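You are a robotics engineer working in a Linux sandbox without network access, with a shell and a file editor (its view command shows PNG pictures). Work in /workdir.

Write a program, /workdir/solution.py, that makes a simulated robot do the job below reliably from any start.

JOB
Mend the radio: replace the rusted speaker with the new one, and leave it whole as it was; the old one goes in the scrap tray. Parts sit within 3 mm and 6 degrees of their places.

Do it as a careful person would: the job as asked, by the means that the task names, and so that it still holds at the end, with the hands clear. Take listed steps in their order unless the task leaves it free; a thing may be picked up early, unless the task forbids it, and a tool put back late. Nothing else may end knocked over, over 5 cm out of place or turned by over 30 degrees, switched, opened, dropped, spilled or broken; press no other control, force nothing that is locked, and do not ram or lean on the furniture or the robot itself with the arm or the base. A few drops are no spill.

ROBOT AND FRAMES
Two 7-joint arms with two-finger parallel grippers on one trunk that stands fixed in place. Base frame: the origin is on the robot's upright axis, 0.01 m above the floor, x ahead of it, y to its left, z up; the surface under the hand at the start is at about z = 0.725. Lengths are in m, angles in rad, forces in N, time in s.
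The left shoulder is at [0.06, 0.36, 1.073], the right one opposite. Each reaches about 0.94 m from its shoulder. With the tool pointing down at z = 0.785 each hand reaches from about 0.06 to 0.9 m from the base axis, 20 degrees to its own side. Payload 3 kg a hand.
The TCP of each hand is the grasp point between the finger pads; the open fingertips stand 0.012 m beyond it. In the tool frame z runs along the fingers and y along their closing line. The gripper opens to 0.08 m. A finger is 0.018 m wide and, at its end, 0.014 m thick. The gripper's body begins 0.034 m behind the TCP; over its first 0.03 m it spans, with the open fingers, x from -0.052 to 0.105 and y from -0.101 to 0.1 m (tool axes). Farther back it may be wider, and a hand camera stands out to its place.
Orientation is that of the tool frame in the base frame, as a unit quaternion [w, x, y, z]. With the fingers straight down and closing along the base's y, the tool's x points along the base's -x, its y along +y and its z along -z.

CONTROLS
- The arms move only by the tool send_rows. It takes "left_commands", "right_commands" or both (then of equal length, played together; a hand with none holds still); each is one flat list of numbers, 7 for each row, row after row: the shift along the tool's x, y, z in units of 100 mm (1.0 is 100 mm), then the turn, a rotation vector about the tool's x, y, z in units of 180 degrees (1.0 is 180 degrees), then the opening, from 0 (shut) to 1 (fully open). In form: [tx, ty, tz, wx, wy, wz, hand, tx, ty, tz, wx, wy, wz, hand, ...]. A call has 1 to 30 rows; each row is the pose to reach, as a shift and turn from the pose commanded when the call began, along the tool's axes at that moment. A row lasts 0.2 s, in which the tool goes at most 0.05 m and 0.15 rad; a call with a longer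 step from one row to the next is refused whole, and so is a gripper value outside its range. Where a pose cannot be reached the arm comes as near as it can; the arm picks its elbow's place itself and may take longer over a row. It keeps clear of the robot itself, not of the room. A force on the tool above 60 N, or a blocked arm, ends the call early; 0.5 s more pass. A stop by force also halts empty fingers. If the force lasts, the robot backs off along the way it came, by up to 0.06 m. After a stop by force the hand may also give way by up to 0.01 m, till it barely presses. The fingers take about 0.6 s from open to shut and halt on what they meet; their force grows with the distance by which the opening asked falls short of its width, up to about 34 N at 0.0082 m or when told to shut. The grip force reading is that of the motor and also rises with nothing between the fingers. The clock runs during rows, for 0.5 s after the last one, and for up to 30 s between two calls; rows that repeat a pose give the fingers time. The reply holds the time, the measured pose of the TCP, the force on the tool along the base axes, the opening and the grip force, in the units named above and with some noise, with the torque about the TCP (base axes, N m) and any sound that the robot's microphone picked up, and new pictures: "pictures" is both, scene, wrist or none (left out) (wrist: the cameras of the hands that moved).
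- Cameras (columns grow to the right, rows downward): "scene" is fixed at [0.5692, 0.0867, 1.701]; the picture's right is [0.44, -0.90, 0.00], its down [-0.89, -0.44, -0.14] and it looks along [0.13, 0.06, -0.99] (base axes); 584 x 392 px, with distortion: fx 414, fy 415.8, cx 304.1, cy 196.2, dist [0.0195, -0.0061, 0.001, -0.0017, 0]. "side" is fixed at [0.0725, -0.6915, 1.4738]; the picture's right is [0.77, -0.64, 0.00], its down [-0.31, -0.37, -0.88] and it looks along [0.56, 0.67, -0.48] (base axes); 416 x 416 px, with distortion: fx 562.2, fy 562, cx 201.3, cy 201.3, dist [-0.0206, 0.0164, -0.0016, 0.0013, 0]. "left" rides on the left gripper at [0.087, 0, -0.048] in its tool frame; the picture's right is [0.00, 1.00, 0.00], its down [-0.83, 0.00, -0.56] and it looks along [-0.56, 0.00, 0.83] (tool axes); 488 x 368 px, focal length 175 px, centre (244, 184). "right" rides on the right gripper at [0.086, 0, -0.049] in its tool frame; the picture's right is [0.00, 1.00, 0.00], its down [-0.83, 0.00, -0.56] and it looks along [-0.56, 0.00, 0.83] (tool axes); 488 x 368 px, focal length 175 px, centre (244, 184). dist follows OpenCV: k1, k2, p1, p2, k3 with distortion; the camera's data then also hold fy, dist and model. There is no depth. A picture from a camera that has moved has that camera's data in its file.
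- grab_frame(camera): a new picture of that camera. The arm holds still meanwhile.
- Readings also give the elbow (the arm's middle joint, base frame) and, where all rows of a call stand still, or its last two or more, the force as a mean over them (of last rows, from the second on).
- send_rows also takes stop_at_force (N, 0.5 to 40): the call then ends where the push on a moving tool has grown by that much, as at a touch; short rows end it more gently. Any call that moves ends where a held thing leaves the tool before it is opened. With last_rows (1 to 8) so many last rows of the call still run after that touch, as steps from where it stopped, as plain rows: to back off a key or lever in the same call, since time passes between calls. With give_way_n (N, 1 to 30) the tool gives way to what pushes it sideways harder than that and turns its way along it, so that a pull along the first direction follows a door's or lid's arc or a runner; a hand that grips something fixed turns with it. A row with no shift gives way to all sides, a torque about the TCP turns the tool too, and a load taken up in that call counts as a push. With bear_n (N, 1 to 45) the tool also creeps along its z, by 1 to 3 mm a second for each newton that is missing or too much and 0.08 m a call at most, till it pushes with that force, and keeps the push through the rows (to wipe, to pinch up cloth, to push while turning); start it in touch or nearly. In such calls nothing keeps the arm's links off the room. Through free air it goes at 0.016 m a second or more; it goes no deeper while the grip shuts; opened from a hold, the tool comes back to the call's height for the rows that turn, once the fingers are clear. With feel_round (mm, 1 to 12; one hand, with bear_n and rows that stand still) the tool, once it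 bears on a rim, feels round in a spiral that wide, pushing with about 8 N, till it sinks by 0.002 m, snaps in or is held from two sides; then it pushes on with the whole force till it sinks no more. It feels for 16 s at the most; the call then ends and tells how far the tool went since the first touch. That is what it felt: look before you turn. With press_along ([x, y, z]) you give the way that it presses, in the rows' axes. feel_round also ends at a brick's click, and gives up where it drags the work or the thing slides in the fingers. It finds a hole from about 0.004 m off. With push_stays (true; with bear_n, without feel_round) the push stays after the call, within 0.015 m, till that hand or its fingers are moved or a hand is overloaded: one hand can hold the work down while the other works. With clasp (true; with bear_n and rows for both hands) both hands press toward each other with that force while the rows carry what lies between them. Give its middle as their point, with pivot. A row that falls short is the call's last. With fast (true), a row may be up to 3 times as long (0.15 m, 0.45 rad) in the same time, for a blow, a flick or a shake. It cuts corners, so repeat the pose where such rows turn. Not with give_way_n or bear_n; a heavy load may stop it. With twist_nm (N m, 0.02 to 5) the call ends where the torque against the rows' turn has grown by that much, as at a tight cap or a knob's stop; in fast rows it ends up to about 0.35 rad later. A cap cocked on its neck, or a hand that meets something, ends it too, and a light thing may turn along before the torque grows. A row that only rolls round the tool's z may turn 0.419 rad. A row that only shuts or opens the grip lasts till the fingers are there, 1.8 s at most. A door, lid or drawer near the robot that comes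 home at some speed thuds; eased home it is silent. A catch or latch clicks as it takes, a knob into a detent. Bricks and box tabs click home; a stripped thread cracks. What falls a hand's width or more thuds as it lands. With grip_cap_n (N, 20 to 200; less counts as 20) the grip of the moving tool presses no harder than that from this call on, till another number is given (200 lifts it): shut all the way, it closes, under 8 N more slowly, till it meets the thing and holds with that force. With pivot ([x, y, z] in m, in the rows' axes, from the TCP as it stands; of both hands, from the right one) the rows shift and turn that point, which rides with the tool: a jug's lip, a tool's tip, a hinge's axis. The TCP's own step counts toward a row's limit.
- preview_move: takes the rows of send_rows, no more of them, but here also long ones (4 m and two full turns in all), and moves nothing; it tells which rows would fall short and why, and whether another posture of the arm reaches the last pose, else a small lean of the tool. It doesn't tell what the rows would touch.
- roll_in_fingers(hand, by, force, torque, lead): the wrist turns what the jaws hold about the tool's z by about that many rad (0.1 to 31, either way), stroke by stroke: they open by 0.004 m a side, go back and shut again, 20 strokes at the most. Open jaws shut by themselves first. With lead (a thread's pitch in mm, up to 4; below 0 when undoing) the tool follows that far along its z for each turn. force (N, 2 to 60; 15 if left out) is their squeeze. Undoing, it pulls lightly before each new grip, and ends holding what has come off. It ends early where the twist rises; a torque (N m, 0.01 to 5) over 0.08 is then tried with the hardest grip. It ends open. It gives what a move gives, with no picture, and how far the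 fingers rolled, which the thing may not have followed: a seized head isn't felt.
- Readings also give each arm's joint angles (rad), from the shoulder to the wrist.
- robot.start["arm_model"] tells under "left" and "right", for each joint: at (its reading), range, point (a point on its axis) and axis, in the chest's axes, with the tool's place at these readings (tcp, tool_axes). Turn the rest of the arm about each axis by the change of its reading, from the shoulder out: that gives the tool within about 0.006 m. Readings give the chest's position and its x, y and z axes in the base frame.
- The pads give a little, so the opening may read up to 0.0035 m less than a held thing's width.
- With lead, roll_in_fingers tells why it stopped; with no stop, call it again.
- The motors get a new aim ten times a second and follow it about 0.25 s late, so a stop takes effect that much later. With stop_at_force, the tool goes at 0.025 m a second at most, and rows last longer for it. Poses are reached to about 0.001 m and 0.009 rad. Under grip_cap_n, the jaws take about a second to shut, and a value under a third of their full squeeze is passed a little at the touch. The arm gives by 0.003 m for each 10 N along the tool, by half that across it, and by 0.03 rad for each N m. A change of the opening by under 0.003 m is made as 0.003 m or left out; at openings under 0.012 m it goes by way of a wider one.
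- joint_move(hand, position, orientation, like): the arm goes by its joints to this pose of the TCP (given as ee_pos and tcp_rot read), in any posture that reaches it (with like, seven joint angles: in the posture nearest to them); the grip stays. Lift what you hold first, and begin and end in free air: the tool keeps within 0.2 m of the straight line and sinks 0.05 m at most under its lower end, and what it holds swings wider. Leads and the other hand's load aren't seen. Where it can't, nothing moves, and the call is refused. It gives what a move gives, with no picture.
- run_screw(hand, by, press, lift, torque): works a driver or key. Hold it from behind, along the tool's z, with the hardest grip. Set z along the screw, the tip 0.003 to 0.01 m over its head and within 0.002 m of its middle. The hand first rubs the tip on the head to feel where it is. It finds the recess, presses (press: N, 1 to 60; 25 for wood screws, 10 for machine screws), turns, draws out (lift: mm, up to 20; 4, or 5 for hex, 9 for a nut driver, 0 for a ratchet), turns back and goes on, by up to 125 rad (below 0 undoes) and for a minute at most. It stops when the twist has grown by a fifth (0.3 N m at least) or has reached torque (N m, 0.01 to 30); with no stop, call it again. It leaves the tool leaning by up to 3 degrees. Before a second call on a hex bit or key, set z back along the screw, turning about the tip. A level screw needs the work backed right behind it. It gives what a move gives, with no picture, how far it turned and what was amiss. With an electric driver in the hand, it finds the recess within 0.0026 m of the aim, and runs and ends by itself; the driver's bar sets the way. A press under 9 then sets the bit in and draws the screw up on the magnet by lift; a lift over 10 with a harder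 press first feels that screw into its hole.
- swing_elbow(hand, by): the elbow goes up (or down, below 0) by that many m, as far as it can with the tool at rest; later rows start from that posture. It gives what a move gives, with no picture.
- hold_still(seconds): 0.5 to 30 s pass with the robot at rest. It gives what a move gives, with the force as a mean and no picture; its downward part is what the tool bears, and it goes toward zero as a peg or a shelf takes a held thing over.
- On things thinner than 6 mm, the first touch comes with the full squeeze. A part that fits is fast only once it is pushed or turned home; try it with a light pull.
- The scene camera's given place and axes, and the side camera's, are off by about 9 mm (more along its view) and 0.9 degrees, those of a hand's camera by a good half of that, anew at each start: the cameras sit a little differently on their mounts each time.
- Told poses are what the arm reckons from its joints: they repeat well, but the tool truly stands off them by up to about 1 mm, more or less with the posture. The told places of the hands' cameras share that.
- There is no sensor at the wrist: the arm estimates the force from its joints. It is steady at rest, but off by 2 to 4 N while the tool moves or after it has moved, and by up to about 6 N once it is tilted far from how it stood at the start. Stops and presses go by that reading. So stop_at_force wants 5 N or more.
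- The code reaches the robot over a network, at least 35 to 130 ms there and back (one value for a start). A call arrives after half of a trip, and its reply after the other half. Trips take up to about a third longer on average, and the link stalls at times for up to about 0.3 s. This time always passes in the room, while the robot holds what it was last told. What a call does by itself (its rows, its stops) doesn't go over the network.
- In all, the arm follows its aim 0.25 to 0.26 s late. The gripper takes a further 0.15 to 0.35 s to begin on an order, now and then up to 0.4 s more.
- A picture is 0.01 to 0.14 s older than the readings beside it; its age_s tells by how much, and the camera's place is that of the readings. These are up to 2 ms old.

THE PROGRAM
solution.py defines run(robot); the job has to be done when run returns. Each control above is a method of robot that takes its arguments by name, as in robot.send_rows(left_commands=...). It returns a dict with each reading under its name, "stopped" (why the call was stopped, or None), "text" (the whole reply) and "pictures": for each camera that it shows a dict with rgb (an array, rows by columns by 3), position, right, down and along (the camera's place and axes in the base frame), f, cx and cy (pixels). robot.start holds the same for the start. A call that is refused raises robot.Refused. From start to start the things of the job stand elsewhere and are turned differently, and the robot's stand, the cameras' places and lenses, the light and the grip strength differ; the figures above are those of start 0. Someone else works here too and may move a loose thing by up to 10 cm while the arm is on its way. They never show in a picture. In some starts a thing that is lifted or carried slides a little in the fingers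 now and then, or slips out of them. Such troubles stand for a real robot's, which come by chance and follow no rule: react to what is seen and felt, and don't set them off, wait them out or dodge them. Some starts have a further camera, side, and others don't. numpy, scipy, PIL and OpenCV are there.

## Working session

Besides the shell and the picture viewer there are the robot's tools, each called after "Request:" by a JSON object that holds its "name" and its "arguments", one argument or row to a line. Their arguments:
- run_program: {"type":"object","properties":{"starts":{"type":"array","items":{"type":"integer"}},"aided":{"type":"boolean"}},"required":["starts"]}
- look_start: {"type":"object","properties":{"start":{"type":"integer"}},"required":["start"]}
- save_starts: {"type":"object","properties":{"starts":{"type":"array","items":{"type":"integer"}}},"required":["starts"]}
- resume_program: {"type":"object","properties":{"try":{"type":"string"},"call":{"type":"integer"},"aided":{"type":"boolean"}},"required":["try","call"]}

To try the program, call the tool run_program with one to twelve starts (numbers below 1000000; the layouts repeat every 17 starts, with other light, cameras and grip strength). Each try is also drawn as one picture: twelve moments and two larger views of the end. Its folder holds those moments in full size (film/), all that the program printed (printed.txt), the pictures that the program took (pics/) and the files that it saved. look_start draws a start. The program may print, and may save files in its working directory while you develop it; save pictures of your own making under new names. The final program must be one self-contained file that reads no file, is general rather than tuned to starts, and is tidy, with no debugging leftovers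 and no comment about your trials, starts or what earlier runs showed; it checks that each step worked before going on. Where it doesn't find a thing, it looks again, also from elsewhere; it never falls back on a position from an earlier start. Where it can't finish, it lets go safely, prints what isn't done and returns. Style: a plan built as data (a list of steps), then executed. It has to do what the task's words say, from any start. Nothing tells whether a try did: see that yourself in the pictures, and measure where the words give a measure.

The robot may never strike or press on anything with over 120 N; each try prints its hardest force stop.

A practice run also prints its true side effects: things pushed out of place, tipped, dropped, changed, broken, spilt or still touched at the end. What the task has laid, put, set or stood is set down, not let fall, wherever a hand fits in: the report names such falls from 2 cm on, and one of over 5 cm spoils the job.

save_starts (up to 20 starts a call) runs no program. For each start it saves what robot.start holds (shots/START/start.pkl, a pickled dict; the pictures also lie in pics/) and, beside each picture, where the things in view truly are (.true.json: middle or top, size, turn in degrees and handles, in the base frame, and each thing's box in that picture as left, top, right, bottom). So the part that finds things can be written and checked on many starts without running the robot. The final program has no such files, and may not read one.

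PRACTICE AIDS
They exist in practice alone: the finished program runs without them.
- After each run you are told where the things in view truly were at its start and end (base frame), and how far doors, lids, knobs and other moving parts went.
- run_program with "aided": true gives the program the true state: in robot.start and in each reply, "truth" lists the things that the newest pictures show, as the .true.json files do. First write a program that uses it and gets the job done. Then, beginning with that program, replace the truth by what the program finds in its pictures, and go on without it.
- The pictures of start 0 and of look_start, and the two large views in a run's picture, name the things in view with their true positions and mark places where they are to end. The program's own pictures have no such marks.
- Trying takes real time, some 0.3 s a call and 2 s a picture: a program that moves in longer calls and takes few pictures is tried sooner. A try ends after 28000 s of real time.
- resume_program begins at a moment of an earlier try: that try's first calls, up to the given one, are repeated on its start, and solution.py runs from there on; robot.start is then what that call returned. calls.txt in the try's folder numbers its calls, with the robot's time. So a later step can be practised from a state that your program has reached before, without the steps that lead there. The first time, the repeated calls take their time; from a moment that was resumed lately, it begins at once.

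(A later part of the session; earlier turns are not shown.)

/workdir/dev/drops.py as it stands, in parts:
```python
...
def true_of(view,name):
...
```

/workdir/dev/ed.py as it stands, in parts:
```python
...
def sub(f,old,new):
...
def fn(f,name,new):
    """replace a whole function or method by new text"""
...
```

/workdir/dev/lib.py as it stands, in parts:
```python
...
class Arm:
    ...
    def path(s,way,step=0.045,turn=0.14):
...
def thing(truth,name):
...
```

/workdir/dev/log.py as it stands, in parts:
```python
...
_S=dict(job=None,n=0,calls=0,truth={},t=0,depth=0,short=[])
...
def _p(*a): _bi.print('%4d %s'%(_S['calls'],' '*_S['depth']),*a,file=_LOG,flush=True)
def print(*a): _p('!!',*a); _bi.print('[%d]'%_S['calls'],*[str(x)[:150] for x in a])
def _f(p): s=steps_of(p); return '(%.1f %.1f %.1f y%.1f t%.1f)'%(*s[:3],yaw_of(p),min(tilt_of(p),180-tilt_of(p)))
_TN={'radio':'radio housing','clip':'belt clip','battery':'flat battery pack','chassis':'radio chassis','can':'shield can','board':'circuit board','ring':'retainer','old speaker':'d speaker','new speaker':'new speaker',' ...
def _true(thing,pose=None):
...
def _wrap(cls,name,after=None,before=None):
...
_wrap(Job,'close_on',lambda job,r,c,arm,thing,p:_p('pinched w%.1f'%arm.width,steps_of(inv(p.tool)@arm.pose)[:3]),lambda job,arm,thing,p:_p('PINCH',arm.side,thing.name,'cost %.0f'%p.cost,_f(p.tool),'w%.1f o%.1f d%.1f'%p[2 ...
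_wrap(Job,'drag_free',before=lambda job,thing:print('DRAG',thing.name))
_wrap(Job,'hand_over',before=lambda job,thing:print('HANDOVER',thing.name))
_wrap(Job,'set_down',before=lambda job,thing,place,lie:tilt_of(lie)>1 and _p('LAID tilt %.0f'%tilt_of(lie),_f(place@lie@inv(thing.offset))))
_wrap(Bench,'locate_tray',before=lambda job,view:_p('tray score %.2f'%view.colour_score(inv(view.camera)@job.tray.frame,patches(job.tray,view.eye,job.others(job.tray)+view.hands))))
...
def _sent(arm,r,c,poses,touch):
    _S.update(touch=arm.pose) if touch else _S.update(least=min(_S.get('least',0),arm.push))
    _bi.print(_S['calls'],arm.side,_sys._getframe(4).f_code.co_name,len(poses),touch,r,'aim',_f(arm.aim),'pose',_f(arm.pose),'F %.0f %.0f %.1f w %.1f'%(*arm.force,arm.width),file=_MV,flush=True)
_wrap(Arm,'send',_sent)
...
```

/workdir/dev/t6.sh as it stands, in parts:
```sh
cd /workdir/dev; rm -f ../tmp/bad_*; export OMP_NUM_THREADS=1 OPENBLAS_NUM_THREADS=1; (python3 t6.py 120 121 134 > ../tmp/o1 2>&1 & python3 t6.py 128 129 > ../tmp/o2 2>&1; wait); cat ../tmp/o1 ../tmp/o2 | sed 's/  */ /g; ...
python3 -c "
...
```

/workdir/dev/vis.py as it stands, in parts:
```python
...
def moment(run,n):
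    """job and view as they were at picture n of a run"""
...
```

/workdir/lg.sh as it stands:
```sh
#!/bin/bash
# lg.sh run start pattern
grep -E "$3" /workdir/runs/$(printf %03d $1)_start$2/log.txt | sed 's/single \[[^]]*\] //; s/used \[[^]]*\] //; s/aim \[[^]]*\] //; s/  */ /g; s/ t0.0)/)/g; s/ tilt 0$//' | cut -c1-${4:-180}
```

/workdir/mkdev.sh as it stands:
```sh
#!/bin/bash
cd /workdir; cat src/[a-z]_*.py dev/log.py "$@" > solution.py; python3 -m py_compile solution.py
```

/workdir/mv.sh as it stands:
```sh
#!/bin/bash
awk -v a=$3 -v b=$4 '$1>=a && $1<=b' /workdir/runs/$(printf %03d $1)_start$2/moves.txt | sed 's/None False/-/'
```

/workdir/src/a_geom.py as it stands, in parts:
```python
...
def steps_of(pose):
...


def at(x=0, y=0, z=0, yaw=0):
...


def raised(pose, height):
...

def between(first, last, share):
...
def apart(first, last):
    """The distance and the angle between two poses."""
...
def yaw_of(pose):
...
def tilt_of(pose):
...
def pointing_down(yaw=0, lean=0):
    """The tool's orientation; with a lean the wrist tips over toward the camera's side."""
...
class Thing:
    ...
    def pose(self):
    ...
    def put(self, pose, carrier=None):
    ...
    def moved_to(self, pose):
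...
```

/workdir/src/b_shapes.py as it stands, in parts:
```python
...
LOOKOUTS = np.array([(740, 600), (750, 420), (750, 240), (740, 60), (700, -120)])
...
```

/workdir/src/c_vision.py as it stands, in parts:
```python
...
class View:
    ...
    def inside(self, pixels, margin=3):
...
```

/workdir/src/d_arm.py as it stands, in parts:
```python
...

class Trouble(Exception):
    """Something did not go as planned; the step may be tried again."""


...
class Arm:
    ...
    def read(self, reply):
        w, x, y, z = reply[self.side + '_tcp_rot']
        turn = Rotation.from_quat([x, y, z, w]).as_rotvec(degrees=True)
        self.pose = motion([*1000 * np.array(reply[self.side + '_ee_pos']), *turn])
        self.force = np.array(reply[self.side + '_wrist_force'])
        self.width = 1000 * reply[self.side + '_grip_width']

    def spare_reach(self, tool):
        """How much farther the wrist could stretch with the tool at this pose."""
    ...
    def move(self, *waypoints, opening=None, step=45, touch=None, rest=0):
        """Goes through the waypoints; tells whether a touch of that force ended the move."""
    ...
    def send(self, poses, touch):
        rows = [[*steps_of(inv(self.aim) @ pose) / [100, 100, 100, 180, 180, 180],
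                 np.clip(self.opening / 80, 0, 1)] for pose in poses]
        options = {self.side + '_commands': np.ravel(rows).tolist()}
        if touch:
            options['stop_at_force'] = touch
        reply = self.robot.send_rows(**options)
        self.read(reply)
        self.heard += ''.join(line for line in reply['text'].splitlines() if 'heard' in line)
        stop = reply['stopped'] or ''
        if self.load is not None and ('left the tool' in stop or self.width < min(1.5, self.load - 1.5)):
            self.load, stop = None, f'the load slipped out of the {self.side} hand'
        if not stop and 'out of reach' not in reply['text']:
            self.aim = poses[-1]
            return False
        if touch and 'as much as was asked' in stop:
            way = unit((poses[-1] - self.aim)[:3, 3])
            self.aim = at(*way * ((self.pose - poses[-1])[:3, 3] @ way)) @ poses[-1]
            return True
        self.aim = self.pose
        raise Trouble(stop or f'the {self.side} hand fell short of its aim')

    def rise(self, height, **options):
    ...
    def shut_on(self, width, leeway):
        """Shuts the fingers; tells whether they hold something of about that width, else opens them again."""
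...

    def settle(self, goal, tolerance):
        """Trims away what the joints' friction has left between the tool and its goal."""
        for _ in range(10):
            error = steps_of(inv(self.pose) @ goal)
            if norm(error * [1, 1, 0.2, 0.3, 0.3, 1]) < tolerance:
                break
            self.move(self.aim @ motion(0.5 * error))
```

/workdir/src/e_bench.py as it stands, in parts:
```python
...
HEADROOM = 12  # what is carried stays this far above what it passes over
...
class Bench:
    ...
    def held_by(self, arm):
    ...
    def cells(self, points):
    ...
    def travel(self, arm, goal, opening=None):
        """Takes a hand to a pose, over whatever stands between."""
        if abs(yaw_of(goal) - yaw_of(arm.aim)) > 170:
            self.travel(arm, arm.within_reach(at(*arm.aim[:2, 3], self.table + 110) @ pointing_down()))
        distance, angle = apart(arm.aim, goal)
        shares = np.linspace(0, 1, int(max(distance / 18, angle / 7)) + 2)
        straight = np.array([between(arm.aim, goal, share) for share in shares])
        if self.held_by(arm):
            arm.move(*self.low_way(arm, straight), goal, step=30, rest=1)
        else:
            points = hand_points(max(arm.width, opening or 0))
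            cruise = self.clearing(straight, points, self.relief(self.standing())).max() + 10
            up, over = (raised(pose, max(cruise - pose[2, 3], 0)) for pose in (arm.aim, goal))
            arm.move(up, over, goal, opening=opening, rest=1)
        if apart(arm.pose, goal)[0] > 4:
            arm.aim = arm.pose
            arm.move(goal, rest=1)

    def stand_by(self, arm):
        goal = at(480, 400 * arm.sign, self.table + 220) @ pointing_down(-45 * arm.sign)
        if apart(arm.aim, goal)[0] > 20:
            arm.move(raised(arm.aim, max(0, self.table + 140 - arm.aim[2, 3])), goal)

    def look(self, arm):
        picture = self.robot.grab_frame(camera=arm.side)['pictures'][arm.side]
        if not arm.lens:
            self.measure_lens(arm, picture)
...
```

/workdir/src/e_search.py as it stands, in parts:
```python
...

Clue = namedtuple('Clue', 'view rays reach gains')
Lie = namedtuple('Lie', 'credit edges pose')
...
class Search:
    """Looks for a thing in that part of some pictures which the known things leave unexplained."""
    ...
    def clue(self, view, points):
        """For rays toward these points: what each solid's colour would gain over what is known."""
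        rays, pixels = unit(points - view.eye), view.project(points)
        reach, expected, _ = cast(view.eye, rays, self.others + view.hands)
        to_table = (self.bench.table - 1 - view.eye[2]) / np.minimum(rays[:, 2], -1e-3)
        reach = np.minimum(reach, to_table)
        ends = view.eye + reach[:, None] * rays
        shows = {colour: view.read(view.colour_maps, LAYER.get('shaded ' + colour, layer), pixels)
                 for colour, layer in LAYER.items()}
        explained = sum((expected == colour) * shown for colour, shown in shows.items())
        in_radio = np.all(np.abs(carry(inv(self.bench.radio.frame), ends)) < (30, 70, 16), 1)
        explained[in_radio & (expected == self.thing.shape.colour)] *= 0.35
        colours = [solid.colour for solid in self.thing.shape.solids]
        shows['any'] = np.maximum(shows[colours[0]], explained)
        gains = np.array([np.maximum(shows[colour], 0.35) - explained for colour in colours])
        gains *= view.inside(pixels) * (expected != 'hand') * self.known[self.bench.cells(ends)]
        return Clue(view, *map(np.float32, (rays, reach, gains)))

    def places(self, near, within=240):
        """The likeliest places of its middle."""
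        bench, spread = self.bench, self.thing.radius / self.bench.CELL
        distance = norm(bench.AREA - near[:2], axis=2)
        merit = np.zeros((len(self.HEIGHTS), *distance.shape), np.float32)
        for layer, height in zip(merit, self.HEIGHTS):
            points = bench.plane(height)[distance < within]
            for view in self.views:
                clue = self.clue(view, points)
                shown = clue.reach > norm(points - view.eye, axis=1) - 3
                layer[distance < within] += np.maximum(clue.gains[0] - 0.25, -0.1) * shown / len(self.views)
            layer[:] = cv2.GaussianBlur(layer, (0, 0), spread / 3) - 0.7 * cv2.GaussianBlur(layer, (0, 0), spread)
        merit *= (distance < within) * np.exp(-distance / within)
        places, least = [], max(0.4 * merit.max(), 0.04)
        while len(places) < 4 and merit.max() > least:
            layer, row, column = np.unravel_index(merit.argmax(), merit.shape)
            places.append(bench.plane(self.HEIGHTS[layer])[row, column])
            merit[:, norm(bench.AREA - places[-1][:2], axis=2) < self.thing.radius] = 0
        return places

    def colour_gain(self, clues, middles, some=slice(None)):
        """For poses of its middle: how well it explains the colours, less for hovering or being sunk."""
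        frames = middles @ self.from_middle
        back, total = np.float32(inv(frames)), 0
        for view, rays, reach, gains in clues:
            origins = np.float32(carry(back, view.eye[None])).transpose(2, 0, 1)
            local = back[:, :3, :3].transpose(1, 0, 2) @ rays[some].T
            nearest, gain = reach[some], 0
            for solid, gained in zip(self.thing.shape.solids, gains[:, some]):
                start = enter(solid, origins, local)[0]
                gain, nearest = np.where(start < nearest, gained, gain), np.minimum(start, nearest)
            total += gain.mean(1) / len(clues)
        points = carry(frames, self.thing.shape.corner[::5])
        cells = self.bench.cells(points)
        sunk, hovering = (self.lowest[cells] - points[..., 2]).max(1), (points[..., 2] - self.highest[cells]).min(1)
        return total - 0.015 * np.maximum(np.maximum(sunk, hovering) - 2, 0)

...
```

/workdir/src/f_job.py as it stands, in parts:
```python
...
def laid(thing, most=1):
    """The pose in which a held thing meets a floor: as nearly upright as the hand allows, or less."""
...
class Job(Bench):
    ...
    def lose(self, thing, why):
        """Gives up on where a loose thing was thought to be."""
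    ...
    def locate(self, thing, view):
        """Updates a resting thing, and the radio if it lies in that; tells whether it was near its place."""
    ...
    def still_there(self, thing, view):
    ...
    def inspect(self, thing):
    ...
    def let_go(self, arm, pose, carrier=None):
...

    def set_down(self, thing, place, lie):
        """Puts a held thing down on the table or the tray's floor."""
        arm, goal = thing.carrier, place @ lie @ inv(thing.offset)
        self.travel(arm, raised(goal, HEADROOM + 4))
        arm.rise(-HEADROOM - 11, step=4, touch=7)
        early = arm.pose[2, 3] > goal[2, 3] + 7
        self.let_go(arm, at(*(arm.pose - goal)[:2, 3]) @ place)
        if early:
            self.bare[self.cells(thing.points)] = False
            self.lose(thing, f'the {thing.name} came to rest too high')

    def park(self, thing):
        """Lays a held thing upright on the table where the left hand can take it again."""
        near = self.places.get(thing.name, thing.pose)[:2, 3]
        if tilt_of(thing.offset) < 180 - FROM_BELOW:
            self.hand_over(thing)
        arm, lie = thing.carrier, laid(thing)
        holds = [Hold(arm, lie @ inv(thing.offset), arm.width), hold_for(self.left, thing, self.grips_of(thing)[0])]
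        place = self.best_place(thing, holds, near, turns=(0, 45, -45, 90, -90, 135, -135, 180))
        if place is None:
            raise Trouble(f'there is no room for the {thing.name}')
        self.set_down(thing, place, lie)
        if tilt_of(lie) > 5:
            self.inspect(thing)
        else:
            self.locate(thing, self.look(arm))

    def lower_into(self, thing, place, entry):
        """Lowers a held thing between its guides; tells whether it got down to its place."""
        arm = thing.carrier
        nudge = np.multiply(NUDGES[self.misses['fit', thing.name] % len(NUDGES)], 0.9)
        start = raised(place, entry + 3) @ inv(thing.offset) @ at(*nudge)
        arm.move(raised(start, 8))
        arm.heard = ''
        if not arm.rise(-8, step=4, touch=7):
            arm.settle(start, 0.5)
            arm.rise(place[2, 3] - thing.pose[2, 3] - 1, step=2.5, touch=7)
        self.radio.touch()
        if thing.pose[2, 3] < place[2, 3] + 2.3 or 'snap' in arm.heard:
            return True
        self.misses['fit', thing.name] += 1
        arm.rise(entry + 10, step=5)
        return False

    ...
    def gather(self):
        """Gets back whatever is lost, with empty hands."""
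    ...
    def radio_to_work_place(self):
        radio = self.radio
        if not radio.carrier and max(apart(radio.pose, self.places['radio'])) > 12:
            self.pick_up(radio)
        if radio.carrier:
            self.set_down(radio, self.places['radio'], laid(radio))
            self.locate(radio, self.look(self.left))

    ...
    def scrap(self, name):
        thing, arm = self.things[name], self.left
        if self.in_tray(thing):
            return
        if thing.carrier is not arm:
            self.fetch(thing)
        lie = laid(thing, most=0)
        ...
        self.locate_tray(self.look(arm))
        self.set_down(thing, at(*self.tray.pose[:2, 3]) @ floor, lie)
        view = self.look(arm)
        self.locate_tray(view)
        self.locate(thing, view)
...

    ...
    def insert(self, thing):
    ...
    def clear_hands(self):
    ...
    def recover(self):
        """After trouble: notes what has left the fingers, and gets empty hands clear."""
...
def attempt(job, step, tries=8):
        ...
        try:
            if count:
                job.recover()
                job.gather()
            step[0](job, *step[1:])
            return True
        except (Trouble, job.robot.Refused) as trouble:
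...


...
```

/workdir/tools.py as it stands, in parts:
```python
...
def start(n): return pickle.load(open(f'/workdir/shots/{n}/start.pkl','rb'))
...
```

View /workdir/tmp/a.png

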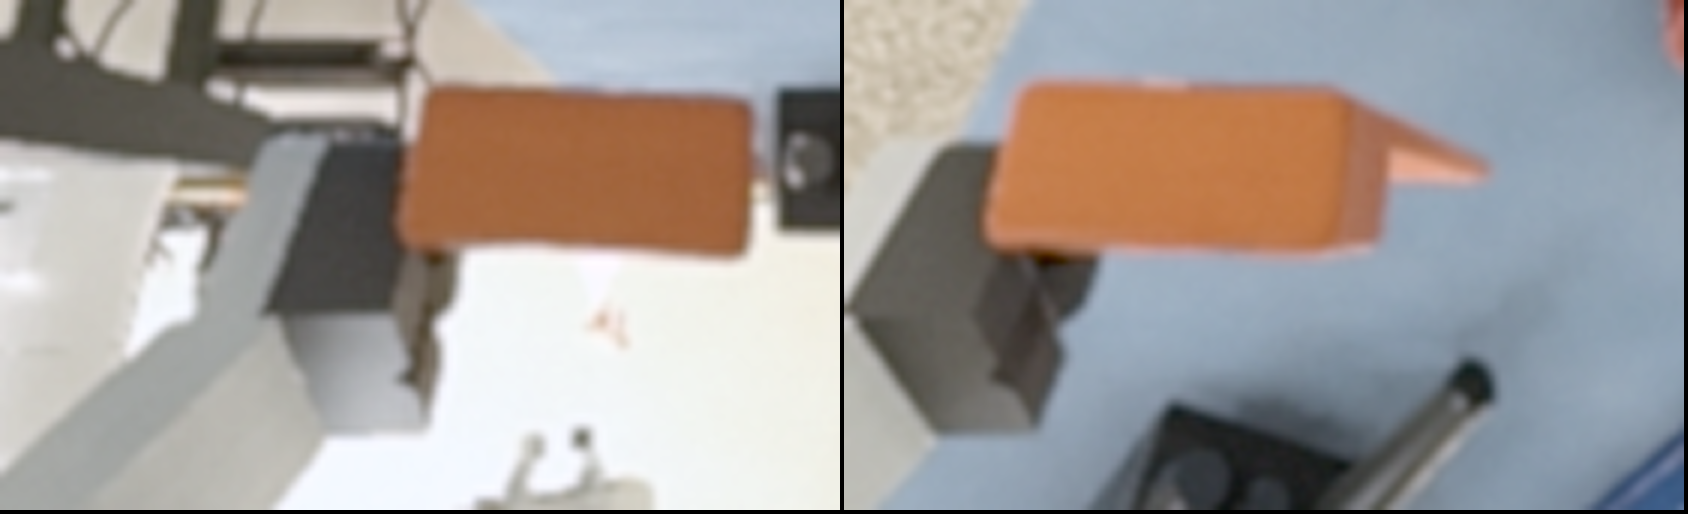

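```bash
cd /workdir; cp -r src bak/5; cat > tmp/e.py <<'E'
import sys; sys.path.insert(0,'/workdir/dev')
from ed import *
sub('d_arm',"""            self.aim = poses[-1]
            return False""","""            self.aim = between(poses[-1], self.pose, 0.3 * (norm(self.force) < 7))  # keeps drift out
            return False""")
fn('d_arm','settle','''
    def settle(self, goal, tolerance):
        """Trims away what the joints' friction has left between the tool and its goal."""
        for _ in range(8):
            if norm(steps_of(inv(self.pose) @ goal) * [1, 1, 0.2, 0.3, 0.3, 1]) < tolerance:
                break
            self.move(goal)

    def unwind(self):
        """In free air: leaves a posture in which the shoulder is wound far round."""
        if abs(self.joints[0]) + abs(self.joints[2]) > 1.5:
            x, y, z, w = Rotation.from_matrix(self.pose[:3, :3]).as_quat().tolist()
            self.read(self.robot.joint_move(hand=self.side, position=(self.pose[:3, 3] / 1000).tolist(),
                                            orientation=[w, x, y, z], like=PLAIN_POSTURE))
            self.aim = self.pose
''')
sub('d_arm',"""        self.width = 1000 * reply[self.side + '_grip_width']
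""","""        self.width = 1000 * reply[self.side + '_grip_width']
        self.joints = reply[self.side + '_joint angles']
""")
sub('d_arm',"""class Trouble(Exception):""","""PLAIN_POSTURE = [0, 0.2, 0, 2.2, 0, 0.8, 0]


class Trouble(Exception):""")
fn('e_bench','stand_by','''
    def stand_by(self, arm):
        goal = at(620, 480 * arm.sign, self.table + 220) @ pointing_down(-45 * arm.sign)
        if apart(arm.aim, goal)[0] > 20:
            arm.move(raised(arm.aim, max(0, self.table + 140 - arm.aim[2, 3])), goal)
            with suppress(self.robot.Refused):
                arm.unwind()
''')
sub('e_bench',"""        if abs(yaw_of(goal) - yaw_of(arm.aim)) > 170:
""","""        if abs(arm.joints[0]) > 1.9:
            self.stand_by(arm)
        if abs(yaw_of(goal) - yaw_of(arm.aim)) > 170:
""")
sub('f_job',"""        if thing.pose[2, 3] < place[2, 3] + 2.3 or 'snap' in arm.heard:
""","""        gap = (thing.points - thing.moved_to(place).points)[:, 2].max()
        if gap < (2 if thing is self.radio else 2.7) or 'snap' in arm.heard:
""")
fn('f_job','set_down','''
    def set_down(self, thing, place, lie):
        """Puts a held thing down on the table or the tray's floor; gives a picture of it."""
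        arm, offset, width = thing.carrier, thing.offset, thing.carrier.width
        goal = place @ lie @ inv(offset)
        self.travel(arm, raised(goal, HEADROOM + 4))
        arm.rise(-HEADROOM - 11, step=4, touch=7)
        early = arm.pose[2, 3] > goal[2, 3] + 7
        self.let_go(arm, at(*(arm.pose - goal)[:2, 3]) @ place)
        view = self.look(arm)
        if not self.still_there(thing, view) and arm.shut_on(width, 2):
            thing.carrier, thing.offset, thing.askew = arm, offset, True
            raise Trouble(f'the {thing.name} clings to a finger')
        if early:
            self.bare[self.cells(thing.points)] = False
            self.lose(thing, f'the {thing.name} came to rest too high')
        return view
''')
sub('f_job',"""        self.set_down(thing, place, lie)
        if tilt_of(lie) > 5:
            self.inspect(thing)
        else:
            self.locate(thing, self.look(arm))""","""        view = self.set_down(thing, place, lie)
        if tilt_of(lie) > 5:
            self.inspect(thing)
        else:
            self.locate(thing, view)""")
sub('f_job',"""            self.set_down(radio, self.places['radio'], laid(radio))
            self.locate(radio, self.look(self.left))""","""            self.locate(radio, self.set_down(radio, self.places['radio'], laid(radio)))""")
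sub('f_job',"""        self.set_down(thing, at(*self.tray.pose[:2, 3]) @ floor, lie)
        view = self.look(arm)
""","""        view = self.set_down(thing, at(*self.tray.pose[:2, 3]) @ floor, lie)
""")
sub('f_job',"""                job.recover()
                job.gather()""","""                job.recover()
                if count % 3 == 0:
                    job.clear_hands()
                job.gather()""")
sub('e_search',"Clue = namedtuple('Clue', 'view rays reach gains')","Clue = namedtuple('Clue', 'view rays reach gains known')")
sub('e_search',"""        gains *= view.inside(pixels) * (expected != 'hand') * self.known[self.bench.cells(ends)]
        return Clue(view, *map(np.float32, (rays, reach, gains)))""","""        reach *= view.inside(pixels) & (expected != 'hand')
        return Clue(view, *map(np.float32, (rays, reach, gains, self.known[self.bench.cells(ends)])))""")
sub('e_search',"""        for view, rays, reach, gains in clues:""","""        for view, rays, reach, gains, known in clues:""")
sub('e_search',"""zip(self.thing.shape.solids, gains[:, some]):""","""zip(self.thing.shape.solids, gains[:, some] * known[some]):""")
sub('e_search',"""            for view in self.views:
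                clue = self.clue(view, points)
                shown = clue.reach > norm(points - view.eye, axis=1) - 3
                layer[distance < within] += np.maximum(clue.gains[0] - 0.25, -0.1) * shown / len(self.views)
            layer[:] = cv2.GaussianBlur(layer, (0, 0), spread / 3) - 0.7 * cv2.GaussianBlur(layer, (0, 0), spread)
""","""            seen, own, alike = sums = np.zeros((3, *distance.shape), np.float32)
            for view in self.views:
                clue = self.clue(view, points)
                shown = clue.reach > norm(points - view.eye, axis=1) - 3
                gain = shown * np.maximum(clue.gains[0] - 0.25, -0.1)
                sums[:, distance < within] += [shown, gain * clue.known, gain]
            layer[:] = (cv2.GaussianBlur(own / np.maximum(seen, 2.5), (0, 0), spread / 3)
                        - cv2.GaussianBlur(alike / np.maximum(seen, 2.5), (0, 0), spread))
""")
sub('dev/log.py',"""'F %.0f %.0f %.1f w %.1f'%(*arm.force,arm.width),""","""'F %.0f %.0f %.1f w %.1f'%(*arm.force,arm.width),'j %.1f %.1f %.1f'%tuple(arm.joints[:3]),""")
sub('dev/log.py',"""_wrap(Job,'drag_free',""","""_wrap(Arm,'unwind',lambda arm,r,c:c!=list(arm.joints) and print('UNWIND',arm.side,c[:3],arm.joints[:3]),lambda arm:list(arm.joints))
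_wrap(Job,'drag_free',""")
E
python3 tmp/e.py; cat > dev/t7.py <<'E'
from drops import *
import time
for run in [(31,104),(31,107),(31,112),(31,113),(29,103),(29,106),(29,108),(29,109),(29,110),(29,111),(29,114),(28,102),(28,105),(26,115),(30,120),(30,121),(30,128),(30,129),(30,134)]:
    job,_=moment(run,12); views=[moment(run,k)[1] for k in range(3,8)]
    t=next(t for t in (true_of(v,'new speaker') for v in views) if t); c=np.array(t['centre'])*1000
    th=job.things['new speaker']; th.put(at(z=job.table)); t0=time.time()
    P=Search(job,th,views).places(LOOKOUTS.mean(0),600)
    print(run,[int(norm(p[:2]-c[:2])) for p in P],'%.1fs'%(time.time()-t0))
E
cd dev; python3 t7.py
```

```text
(31, 104) [4, 31, 410, 279] 1.4s
(31, 107) [4, 388, 246, 297] 1.4s
(31, 112) [3, 244, 325, 142] 1.4s
(31, 113) [3, 267, 213, 233] 1.4s
(29, 103) [6, 341, 468] 1.4s
(29, 106) [3, 250, 230, 247] 1.4s
(29, 108) [4, 410, 355, 393] 1.4s
(29, 109) [5, 525, 259, 321] 1.4s
(29, 110) [2, 345, 464, 334] 1.4s
(29, 111) [2, 380, 431, 299] 1.4s
(29, 114) [1, 205, 360, 183] 1.4s
(28, 102) [2, 395] 1.4s
(28, 105) [3, 399, 226, 29] 1.4s
(26, 115) [3, 29, 271, 295] 1.4s
(30, 120) [1, 345] 1.4s
(30, 121) [1, 409, 256, 28] 1.4s
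(30, 128) [7, 293, 504, 509] 1.4s
(30, 129) [3, 321, 369, 349] 1.4s
(30, 134) [3, 325, 583, 467] 1.3s
```

```bash
cd /workdir; ./mkdev.sh; cat > dev/check.py <<'E'
"""Reads the last truth in a run's log pictures is not enough; summarises misses instead."""
import sys,glob,re,numpy as np
for d in sorted(glob.glob('/workdir/runs/%03d_*'%int(sys.argv[1]))):
    t=open(d+'/log.txt').read()
    a=np.array([[float(x) for x in m.split()] for m in re.findall(r'lower_into .* touch at \[([^]]*)\]',t)])
    j=np.array([[float(x) for x in l.split(' j ')[1].split()] for l in open(d+'/moves.txt')])
    print(d[14:],'touch xy mean',a[:,:2].mean(0).round(2) if len(a) else '','sd',a[:,:2].std(0).round(2) if len(a) else '','settles',sum(map(int,re.findall(r'settle \w+ (\d+)',t))),'j max',np.abs(j).max(0),'j2 min',j[:,1].min())
E
```

```text
(no output)
```

Request:
{"name": "run_program", "arguments": {
  "starts": [104,107,112,113],
  "aided": true
}}

```text
start 104: the program ran to its end; ended at 645 s after 399 calls; force stops 0; side effects: none; picture: runs/035_start104/film.png
truly, at the start (base frame, m): new speaker middle [0.824, -0.044, 0.743], turned -110.0 degrees; radio chassis middle [0.807, 0.122, 0.784], turned -99.0 degrees; flat battery pack middle [0.803, 0.098, 0.786], turned -99.0 degrees; belt clip middle [0.812, 0.156, 0.8], turned -99.0 degrees; scrap tray top [0.742, 0.355, 0.74], turned -99.0 degrees; scrap tray middle [0.742, 0.355, 0.747], turned -99.0 degrees; log book middle [0.558, -0.335, 0.745], turned -95.0 degrees; radio housing middle [0.814, 0.173, 0.773], turned -99.0 degrees
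truly, at the end (base frame, m): new speaker middle [0.803, 0.093, 0.753], turned -110.0 degrees; radio chassis middle [0.808, 0.122, 0.784], turned -99.0 degrees; flat battery pack middle [0.804, 0.098, 0.786], turned -99.0 degrees; belt clip middle [0.813, 0.156, 0.8], turned -99.0 degrees; rusted speaker middle [0.739, 0.361, 0.747], turned -90.0 degrees; scrap tray top [0.742, 0.355, 0.74], turned -99.0 degrees; yellow t-shirt middle [0.725, -0.492, 0.741], its own corners (two of the hem, then the upper outer ends) [[0.977, -0.249, 0.738], [0.899, -0.741, 0.738], [0.545, -0.835, 0.739], [0.917, -0.221, 0.739]], the middle of its top edge [0.843, -0.599, 0.742], 61% lying open; log book middle [0.558, -0.335, 0.745], turned -95.0 degrees; scrap tray middle [0.742, 0.355, 0.747], turned -99.0 degrees; radio housing middle [0.814, 0.173, 0.773], turned -99.0 degrees
[37] still v16 new speaker False e0.01 c0.00 TRUE d[49.2 59.4 -0.6] yaw+0.0 tilt 0
[386] lower_into radio False touch at [ 1.06 -0.15 13.84  0.26 -0.1   0.14]
[399] The radio is mended.
calls 399 pics 79 sim 644 real 533

start 107: the program ran to its end; ended at 618 s after 358 calls; force stops 0; side effects: none; picture: runs/035_start107/film.png
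truly, at the start (base frame, m): new speaker middle [0.68, -0.02, 0.74], turned -125.0 degrees; radio chassis middle [0.784, 0.223, 0.783], turned -92.0 degrees; flat battery pack middle [0.783, 0.198, 0.785], turned -92.0 degrees; belt clip middle [0.785, 0.258, 0.799], turned -92.0 degrees; scrap tray top [0.693, 0.447, 0.737], turned -92.0 degrees; log book middle [0.588, -0.259, 0.742], turned -88.0 degrees; scrap tray middle [0.693, 0.447, 0.744], turned -92.0 degrees; radio housing middle [0.785, 0.276, 0.771], turned -92.0 degrees
truly, at the end (base frame, m): new speaker middle [0.784, 0.191, 0.751], turned -125.0 degrees; radio chassis middle [0.784, 0.223, 0.783], turned -92.0 degrees; flat battery pack middle [0.783, 0.198, 0.785], turned -93.0 degrees; belt clip middle [0.785, 0.258, 0.799], turned -93.0 degrees; rusted speaker middle [0.692, 0.452, 0.744], turned -90.0 degrees; scrap tray top [0.694, 0.447, 0.737], turned -92.0 degrees; scrap tray middle [0.694, 0.447, 0.744], turned -92.0 degrees; yellow t-shirt middle [0.771, -0.396, 0.738], its own corners (two of the hem, then the upper outer ends) [[0.994, -0.127, 0.735], [0.973, -0.624, 0.735], [0.631, -0.758, 0.736], [0.932, -0.106, 0.736]], the middle of its top edge [0.901, -0.489, 0.739], 61% lying open; log book middle [0.588, -0.259, 0.742], turned -88.0 degrees; radio housing middle [0.785, 0.276, 0.771], turned -92.0 degrees; torch middle [0.772, -0.748, 0.777], turned -92.0 degrees; earpiece case middle [0.852, -0.741, 0.745], turned -92.0 degrees
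[358] The radio is mended.
calls 358 pics 72 sim 618 real 505

start 112: the program ran to its end; ended at 657 s after 388 calls; force stops 0; side effects: none; picture: runs/035_start112/film.png
truly, at the start (base frame, m): new speaker middle [0.637, 0.04, 0.731], turned -89.0 degrees; radio chassis middle [0.79, 0.221, 0.772], turned -93.0 degrees; flat battery pack middle [0.789, 0.198, 0.774], turned -93.0 degrees; belt clip middle [0.792, 0.254, 0.788], turned -93.0 degrees; scrap tray top [0.701, 0.445, 0.729], turned -93.0 degrees; scrap tray middle [0.701, 0.445, 0.737], turned -93.0 degrees; log book middle [0.592, -0.26, 0.735], turned -89.0 degrees; radio housing middle [0.791, 0.271, 0.761], turned -93.0 degrees
truly, at the end (base frame, m): new speaker middle [0.79, 0.193, 0.742], turned -93.0 degrees; radio chassis middle [0.791, 0.221, 0.772], turned -93.0 degrees; flat battery pack middle [0.79, 0.198, 0.774], turned -93.0 degrees; belt clip middle [0.792, 0.255, 0.788], turned -93.0 degrees; rusted speaker middle [0.701, 0.449, 0.736], turned -90.0 degrees; scrap tray top [0.701, 0.445, 0.729], turned -93.0 degrees; scrap tray middle [0.701, 0.445, 0.737], turned -93.0 degrees; yellow t-shirt middle [0.775, -0.398, 0.73], its own corners (two of the hem, then the upper outer ends) [[0.999, -0.13, 0.727], [0.975, -0.627, 0.727], [0.633, -0.759, 0.728], [0.936, -0.108, 0.728]], the middle of its top edge [0.904, -0.492, 0.731], 61% lying open; log book middle [0.592, -0.26, 0.735], turned -89.0 degrees; radio housing middle [0.792, 0.272, 0.761], turned -93.0 degrees; torch middle [0.773, -0.749, 0.774], turned -93.0 degrees; earpiece case middle [0.853, -0.743, 0.737], turned -93.0 degrees
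[91] still v26 clip False e0.26 c0.41 TRUE d[-7.9  1.3 -0.4] yaw+0.1 tilt 0
[258] still v53 board False e0.12 c0.25 TRUE d[ -0.7 -68.1   0.1] yaw+0.0 tilt 0
[388] The radio is mended.
calls 388 pics 78 sim 657 real 525

start 113: the program ran to its end; ended at 676 s after 393 calls; force stops 0; side effects: none; picture: runs/035_start113/film.png
truly, at the start (base frame, m): new speaker middle [0.766, 0.021, 0.747], turned -94.0 degrees; radio chassis middle [0.788, 0.271, 0.789], turned -88.0 degrees; flat battery pack middle [0.789, 0.247, 0.791], turned -88.0 degrees; belt clip middle [0.787, 0.306, 0.806], turned -88.0 degrees; scrap tray top [0.681, 0.488, 0.744], turned -88.0 degrees; scrap tray middle [0.681, 0.488, 0.751], turned -88.0 degrees; log book middle [0.629, -0.224, 0.75], turned -84.0 degrees; radio housing middle [0.785, 0.324, 0.777], turned -88.0 degrees
truly, at the end (base frame, m): new speaker middle [0.79, 0.241, 0.758], turned -97.0 degrees; radio chassis middle [0.788, 0.271, 0.789], turned -88.0 degrees; flat battery pack middle [0.789, 0.247, 0.791], turned -88.0 degrees; belt clip middle [0.787, 0.307, 0.806], turned -88.0 degrees; rusted speaker middle [0.68, 0.491, 0.751], turned -80.0 degrees; scrap tray top [0.682, 0.488, 0.744], turned -88.0 degrees; scrap tray middle [0.682, 0.488, 0.751], turned -88.0 degrees; radio housing middle [0.785, 0.324, 0.777], turned -88.0 degrees; log book middle [0.629, -0.224, 0.75], turned -84.0 degrees; yellow t-shirt middle [0.823, -0.347, 0.745], its own corners (two of the hem, then the upper outer ends) [[1.025, -0.061, 0.742], [1.041, -0.559, 0.742], [0.711, -0.718, 0.742], [0.961, -0.045, 0.743]], the middle of its top edge [0.96, -0.43, 0.746], 61% lying open; torch middle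 [0.85, -0.697, 0.79], turned -88.0 degrees; earpiece case middle [0.93, -0.685, 0.751], turned -88.0 degrees
[144] take out chassis: the load slipped out of the left hand
[158] take out chassis: the load slipped out of the left hand
[393] The radio is mended.
calls 393 pics 80 sim 676 real 610
```

```bash
cd /workdir; python3 dev/check.py 35; for n in clip battery chassis can board ring "new speaker"; do echo -n "$n: "; for f in runs/02[6-9]*/log.txt runs/03[15]*/log.txt; do grep -A3 "let_go $n" $f | grep "track v[0-9]* $n" | head -1 | sed -E 's/.*joint \[ *([-0-9.]+) +([-0-9.]+).*/\1,\2/' | tr '\n' ' '; done; echo; done; ./lg.sh 35 113 . | sed -n '/STEP take out chassis/,/STEP take out can/p'
```

```text
035_start104 touch xy mean [ 0.53 -0.09] sd [0.46 0.24] settles 16 j max [0.9 1.2 0.8] j2 min 0.2
035_start107 touch xy mean [ 0.32 -0.23] sd [0.31 0.17] settles 9 j max [1.2 1.2 0.9] j2 min 0.2
035_start112 touch xy mean [ 0.5  -0.14] sd [0.24 0.31] settles 13 j max [1.2 1.2 0.9] j2 min 0.2
035_start113 touch xy mean [0.42 0.11] sd [0.28 0.36] settles 21 j max [1.  1.2 1. ] j2 min 0.2
clip: -1.37,0.05 0.46,-0.89 0.07,0.16 -0.1,0.97 -0.23,0.13 -0.26,0.43 0.27,0.57 -0.15,0.69 0.07,-0.31 -0.03,-0.22 -0.12,-0.27 -0.45,-0.76 0.08,0.12 0.89,-0.68 0.25,0.38 -0.71,-1.07 -0.22,0.03 0.,-1.15 4.39,-0.9 0.,0. -1.16,0.17 -0.44,1.04 7.11,-0.25 -0.3,-0.29 
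battery: 0.54,0.66 -1.03,-1.78 -0.58,-0.89 -1.73,8.49 -0.57,0.27 -1.44,-3.46 -1.82,-0.73 -0.46,-3.21 0.,0.57 -0.96,0.45 0.61,-0.65 0.36,-0.46 -0.97,-1.39 -0.39,-1.36 -0.24,-0.86 -0.41,-0.38 0.3,-1.23 -0.39,-1.15 0.25,-1.37 -0.01,-0.47 
chassis: -0.41,1.15 -0.15,0.07 -0.45,0.48 2.23,-2.79 0.29,-0.05 -0.21,-0.23 -1.43,1.16 -0.08,0.41 -0.11,-0.29 0.03,0.22 0.76,-3.23 0.2,-0.94 -0.28,1.29 -0.42,0.86 0.3,2.42 0.13,1.22 0.52,-0.38 
can: -0.16,1.52 -0.69,-0.3 -1.39,0.14 -0.48,0.08 -0.27,2.32 -0.64,1.04 0.05,0.27 -0.18,2.93 -0.35,1.99 -0.44,-0.08 -3.2,0.18 0.14,-0.11 -1.71,-1.18 -0.1,0.04 -0.87,1.57 0.33,0.14 0.3,0.13 
board: -1.18,-0.42 -1.19,-0.84 -1.61,-0.66 -0.51,0.12 -0.28,0.12 -0.48,-0.31 -1.52,-4. 0.74,-0.1 0.57,-0.18 0.69,0.16 -0.93,-0.01 -1.09,-0.59 -0.22,-0.1 -0.22,-0.2 -0.29,-0.03 -1.07,0.11 0.2,0.03 
ring: -0.15,-0.38 -0.3,0.16 -0.34,0.09 0.54,0.11 0.13,-0.24 0.25,0.45 -1.06,1.06 0.3,-0.02 0.22,0.17 0.34,-0.03 -0.29,0.3 -0.05,0.07 -0.33,-0.61 -0.49,0.23 0.12,0.58 -0.58,1.11 
new speaker: -0.29,-0.01 -0.39,0.02 -0.55,-0.26 -0.37,-1.2 -0.25,-1.29 -1.25,-0.34 1.21,0.24 3.21,0.17 3.42,-0.69 0.31,-0.22 -1.35,0.47 0.24,0.01 0.55,0.34 0.61,0.96 1.26,0.6 0.16,-0.34 -0.22,0.33 -0.65,-0.26 0.45,1.18 -0.15,0.56 -0.34,-1.07 0.69,-0.88 -0.11,0.21 0.24,0.48 
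 120 == STEP take out chassis t=209 real 252 cpu 15
 123 track v29 radio True (652.0 153.1 740.4 y1.4) joint [-0.49 0.36 -0.26] e0.55 c0.81 e0.76 c0.87 TRUE d[0.3 0.2 0.8] yaw-0.6
 127 settle right 0 [ 0.65 0.34 -0.05 -0.15 -0.08 -0.1 ] spare 71
 128 touch_down right dz -0.2
 130 settle left 0 [ 0.86 0.19 0.15 0.12 -0.02 -0.11] spare 209
 132 grasp chassis left (49, 7, 28, -90, 34) dw -0.4 off [ 0.45 -0.02 0.25]
 139 text: ['heard: pop']
 143 POP chassis -9.4
 144 text: ['stopped in row 17 (left hand): the held thing left the tool; the commanded pose is now the measured one']
 144 !! take out chassis: the load slipped out of the left hand
 152 track v31 radio True (650.1 152.8 740.4 y1.4) joint [-1.87 -0.25 -0.04] e0.26 c0.62 e0.68 c0.55 TRUE d[-1.5 -0.1 0.8] yaw-0.6
 152 lie v32 chassis True c0.64 e0.96 tilt 15 at [133. 130. 27.] alt c0.44 t165 TRUE d[-0.6 -0.5 2. ] yaw-0.1 tilt 16
 152 found chassis (777.8 286.4 757.4 y1.9 t15.1) TRUE d[-0.6 -0.5 2. ] yaw-0.1 tilt 16
 152 rests chassis False False
 153 PINCH left chassis cost 5 (779.2 325.1 790.6 y1.9 t0.1) w36.9 o50.9 d9.0
 154 settle left 0 [ 0.19 0.08 -0.42 -0.11 -0.12 -0.06] spare 83
 156 pinched w35.8 [-0.49 0.03 8.92]
 158 text: ['stopped in row 15 (left hand): the held thing left the tool; the commanded pose is now the measured one']
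 158 !! take out chassis: the load slipped out of the left hand
 166 track v34 radio False (650.1 152.8 740.4 y1.4) joint [-0. -0. 0.] e0.00 c0.15 e0.00 c0.15 TRUE d[-1.5 -0.1 0.8] yaw-0.6
 166 lie v35 chassis True c0.76 e0.98 tilt 0 at [163. 367. 11.] alt c0.48 t180 TRUE d[-0.2 -1. 1. ] yaw-0.0
 166 found chassis (803.8 524.0 741.0 y2.0) TRUE d[-0.2 -1. 1. ] yaw-0.0
 166 rests chassis True False
 166 == STEP take out can t=305 real 333 cpu 28
```

```bash
cd /workdir; sed -n '/def grasp/,/def lift/p; /def let_go(/,/def park/p' bak/4/f_job.py | head -70; grep -n "'clip'" bak/4/b_shapes.py -A1; for r in "31 104" "35 112" "29 104" "29 110"; do set -- $r; n=$(grep -m1 "let_go clip" runs/0$1_start$2/log.txt | awk '{print $1}'); ./mv.sh $1 $2 $n $((n+1)); done
```

```text
    def grasp(self, arm, thing, grip, depth):
        """Lowers the poised fingers round a thing and shuts them; gives its pose in the tool's frame."""
        goal = tool_for(thing, grip)
        thing.touch()
        if arm.rise(-depth, step=3, touch=7):
            if arm.pose[2, 3] > goal[2, 3] + 2.5:
                self.misses['grasp', thing.name] += 1
                raise Trouble(f'a finger met something beside the {thing.name}')
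            arm.rise(0.7)
        arm.open_to(0)
        if not -4 < arm.width - grip.width * thing.scale < 2.5:
            arm.open_to(self.opening_for(thing, grip))
            raise Trouble(f'the fingers missed the {thing.name}')
        self.grips[arm], thing.slid = grip, False
        x, _, z, _, pitch, _ = steps_of(inv(arm.pose) @ goal)
        return motion([x, 0, z, 0, pitch, 0]) @ inv(tool_for(thing, grip, np.eye(4)))

    def lift(self, arm):
    def let_go(self, arm, pose, carrier=None):
        thing = self.held_by(arm)
        thing.put(pose, carrier)
        thing.touch()
        arm.open_to(max(self.opening_for(thing, self.grips[arm]), arm.width + 3))
        arm.rise(45, step=8)

    def set_down(self, thing, place):
        """Puts a held thing down on the table or the tray's floor."""
        arm = thing.carrier
        self.travel(arm, raised(place, 25) @ inv(thing.offset))
        touched = arm.rise(-32, step=4, touch=7)
        if touched and thing.pose[2, 3] > place[2, 3] + 9:
            self.bare[self.cells(thing.points)] = False
            arm.rise(30)
            raise Trouble(f'something lies where the {thing.name} was to go')
        self.let_go(arm, level(thing.pose, place[2, 3]))

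    def park(self, thing):
68:    'clip': Part(CLIP, (35.3, 52), 7, [Grip(45.6, 3, 20.2, 0), Grip(45.6, 2, 26.2, -90)],
69-                 Hold('left', Grip(46, 1, 26.2, -90, 34), Grip(38, 38.4, 40, 90, 27))),
104 left rise 6 7 True aim (659.0 444.2 753.5 y-99.0 t34.0) pose (659.8 445.2 753.5 y-98.9 t33.9) F -1 2 -0.4 w 25.1
105 left open_to 2 - aim (659.0 444.2 753.5 y-99.0 t34.0) pose (659.7 445.1 753.4 y-99.0 t33.9) F -1 2 -0.4 w 41.3
88 left rise 6 7 True aim (606.1 266.9 742.6 y-92.9 t33.8) pose (606.3 267.3 742.6 y-92.8 t33.8) F 0 1 1.5 w 24.3 j -0.6 0.8 0.7
89 left open_to 2 - aim (606.1 267.0 742.6 y-92.9 t33.8) pose (606.3 267.3 742.6 y-92.8 t33.8) F 0 1 0.8 w 40.3 j -0.6 0.8 0.7
93 left rise 9 7 True aim (651.1 388.2 753.8 y-99.2 t33.7) pose (652.4 389.6 753.8 y-99.4 t33.3) F -1 1 -0.1 w 25.1
94 left open_to 2 - aim (651.1 388.2 753.8 y-99.2 t33.7) pose (652.4 389.6 753.8 y-99.4 t33.3) F -1 1 -0.4 w 40.3
72 left rise 9 7 True aim (625.4 389.5 760.5 y-96.8 t34.2) pose (626.8 388.9 760.5 y-96.9 t34.1) F -1 1 0.4 w 25.9
73 left open_to 2 - aim (625.4 389.5 760.5 y-96.8 t34.2) pose (626.7 388.9 760.4 y-96.9 t34.1) F -2 1 0.4 w 40.7
```

```bash
cd /workdir; grep -h -B1 "left the tool" runs/02*/log.txt runs/03*/log.txt | grep -E "left the tool" | wc -l; grep -h -A1 "left the tool" runs/02*/log.txt runs/03[1-9]*/log.txt | grep '!!' | cut -c1-60; cat > dev/x_slip.py <<'E'

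# ---- practice only: lets go of loads at random moments
_P=dict(rate=0.3,most=2,only=None); _N=Counter(); _send=Arm.send
def _slipping(arm,poses,touch):
    job=_S['job']; thing=job and job.held_by(arm)
    rng=_S.setdefault('rng',np.random.default_rng(int(abs(arm.robot.start['left_ee_pos'][0])*1e5)+_P.get('seed',0)+int(arm.robot.start['pictures']['left']['rgb'].sum()%1000)))
    who=_sys._getframe(3).f_code.co_name
    who=_sys._getframe(4).f_code.co_name if who=='rise' else who
    if (thing and arm.load is not None and not touch and who in('travel','lift') and _N[thing.name]<_P['most']
            and (not _P['only'] or thing.name in _P['only']) and rng.random()<_P['rate']*(0.4 if who=='lift' else 1)):
        _N[thing.name]+=1; k=int(rng.integers(len(poses))); ps=(list(poses)+[poses[-1]]*4)[:k+4]
        rows=[[*steps_of(inv(arm.aim)@p)/[100,100,100,180,180,180],min(1,(arm.width+5)/80) if k<=i<k+2 else 0] for i,p in enumerate(ps)]
        arm.read(arm.robot.send_rows(**{arm.side+'_commands':np.ravel(rows).tolist()})); arm.aim=arm.pose
        _p('INJECT',thing.name,who,k,len(poses))
        _send(arm,[arm.aim]*2,None)
        poses=poses[k+4:] or poses[-1:]
    return _send(arm,poses,touch)
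Arm.send=_slipping
_print=print
def print(*a): (_p('!!',*a) if 'slipped' in str(a[0]) or str(a[0]).startswith(('still','lower_into')) else _print(*a))
E
./mkdev.sh dev/x_slip.py
```

```text
16
  90  !! take out clip: stopped in row 7 (left hand): the he
 107  !! take out battery: stopped in row 7 (right hand): th
 123  !! take out battery: the battery is not to be seen
 361  !! radio to holder: stopped in row 4 (left hand): the 
 374  !! radio to holder: stopped in row 9 (left hand): the 
 252  !! put in ring: stopped in row 27 (left hand): the hel
  41  !! make handy new speaker: stopped in row 4 (left hand
 144  !! take out chassis: the load slipped out of the left 
 158  !! take out chassis: the load slipped out of the left 
```

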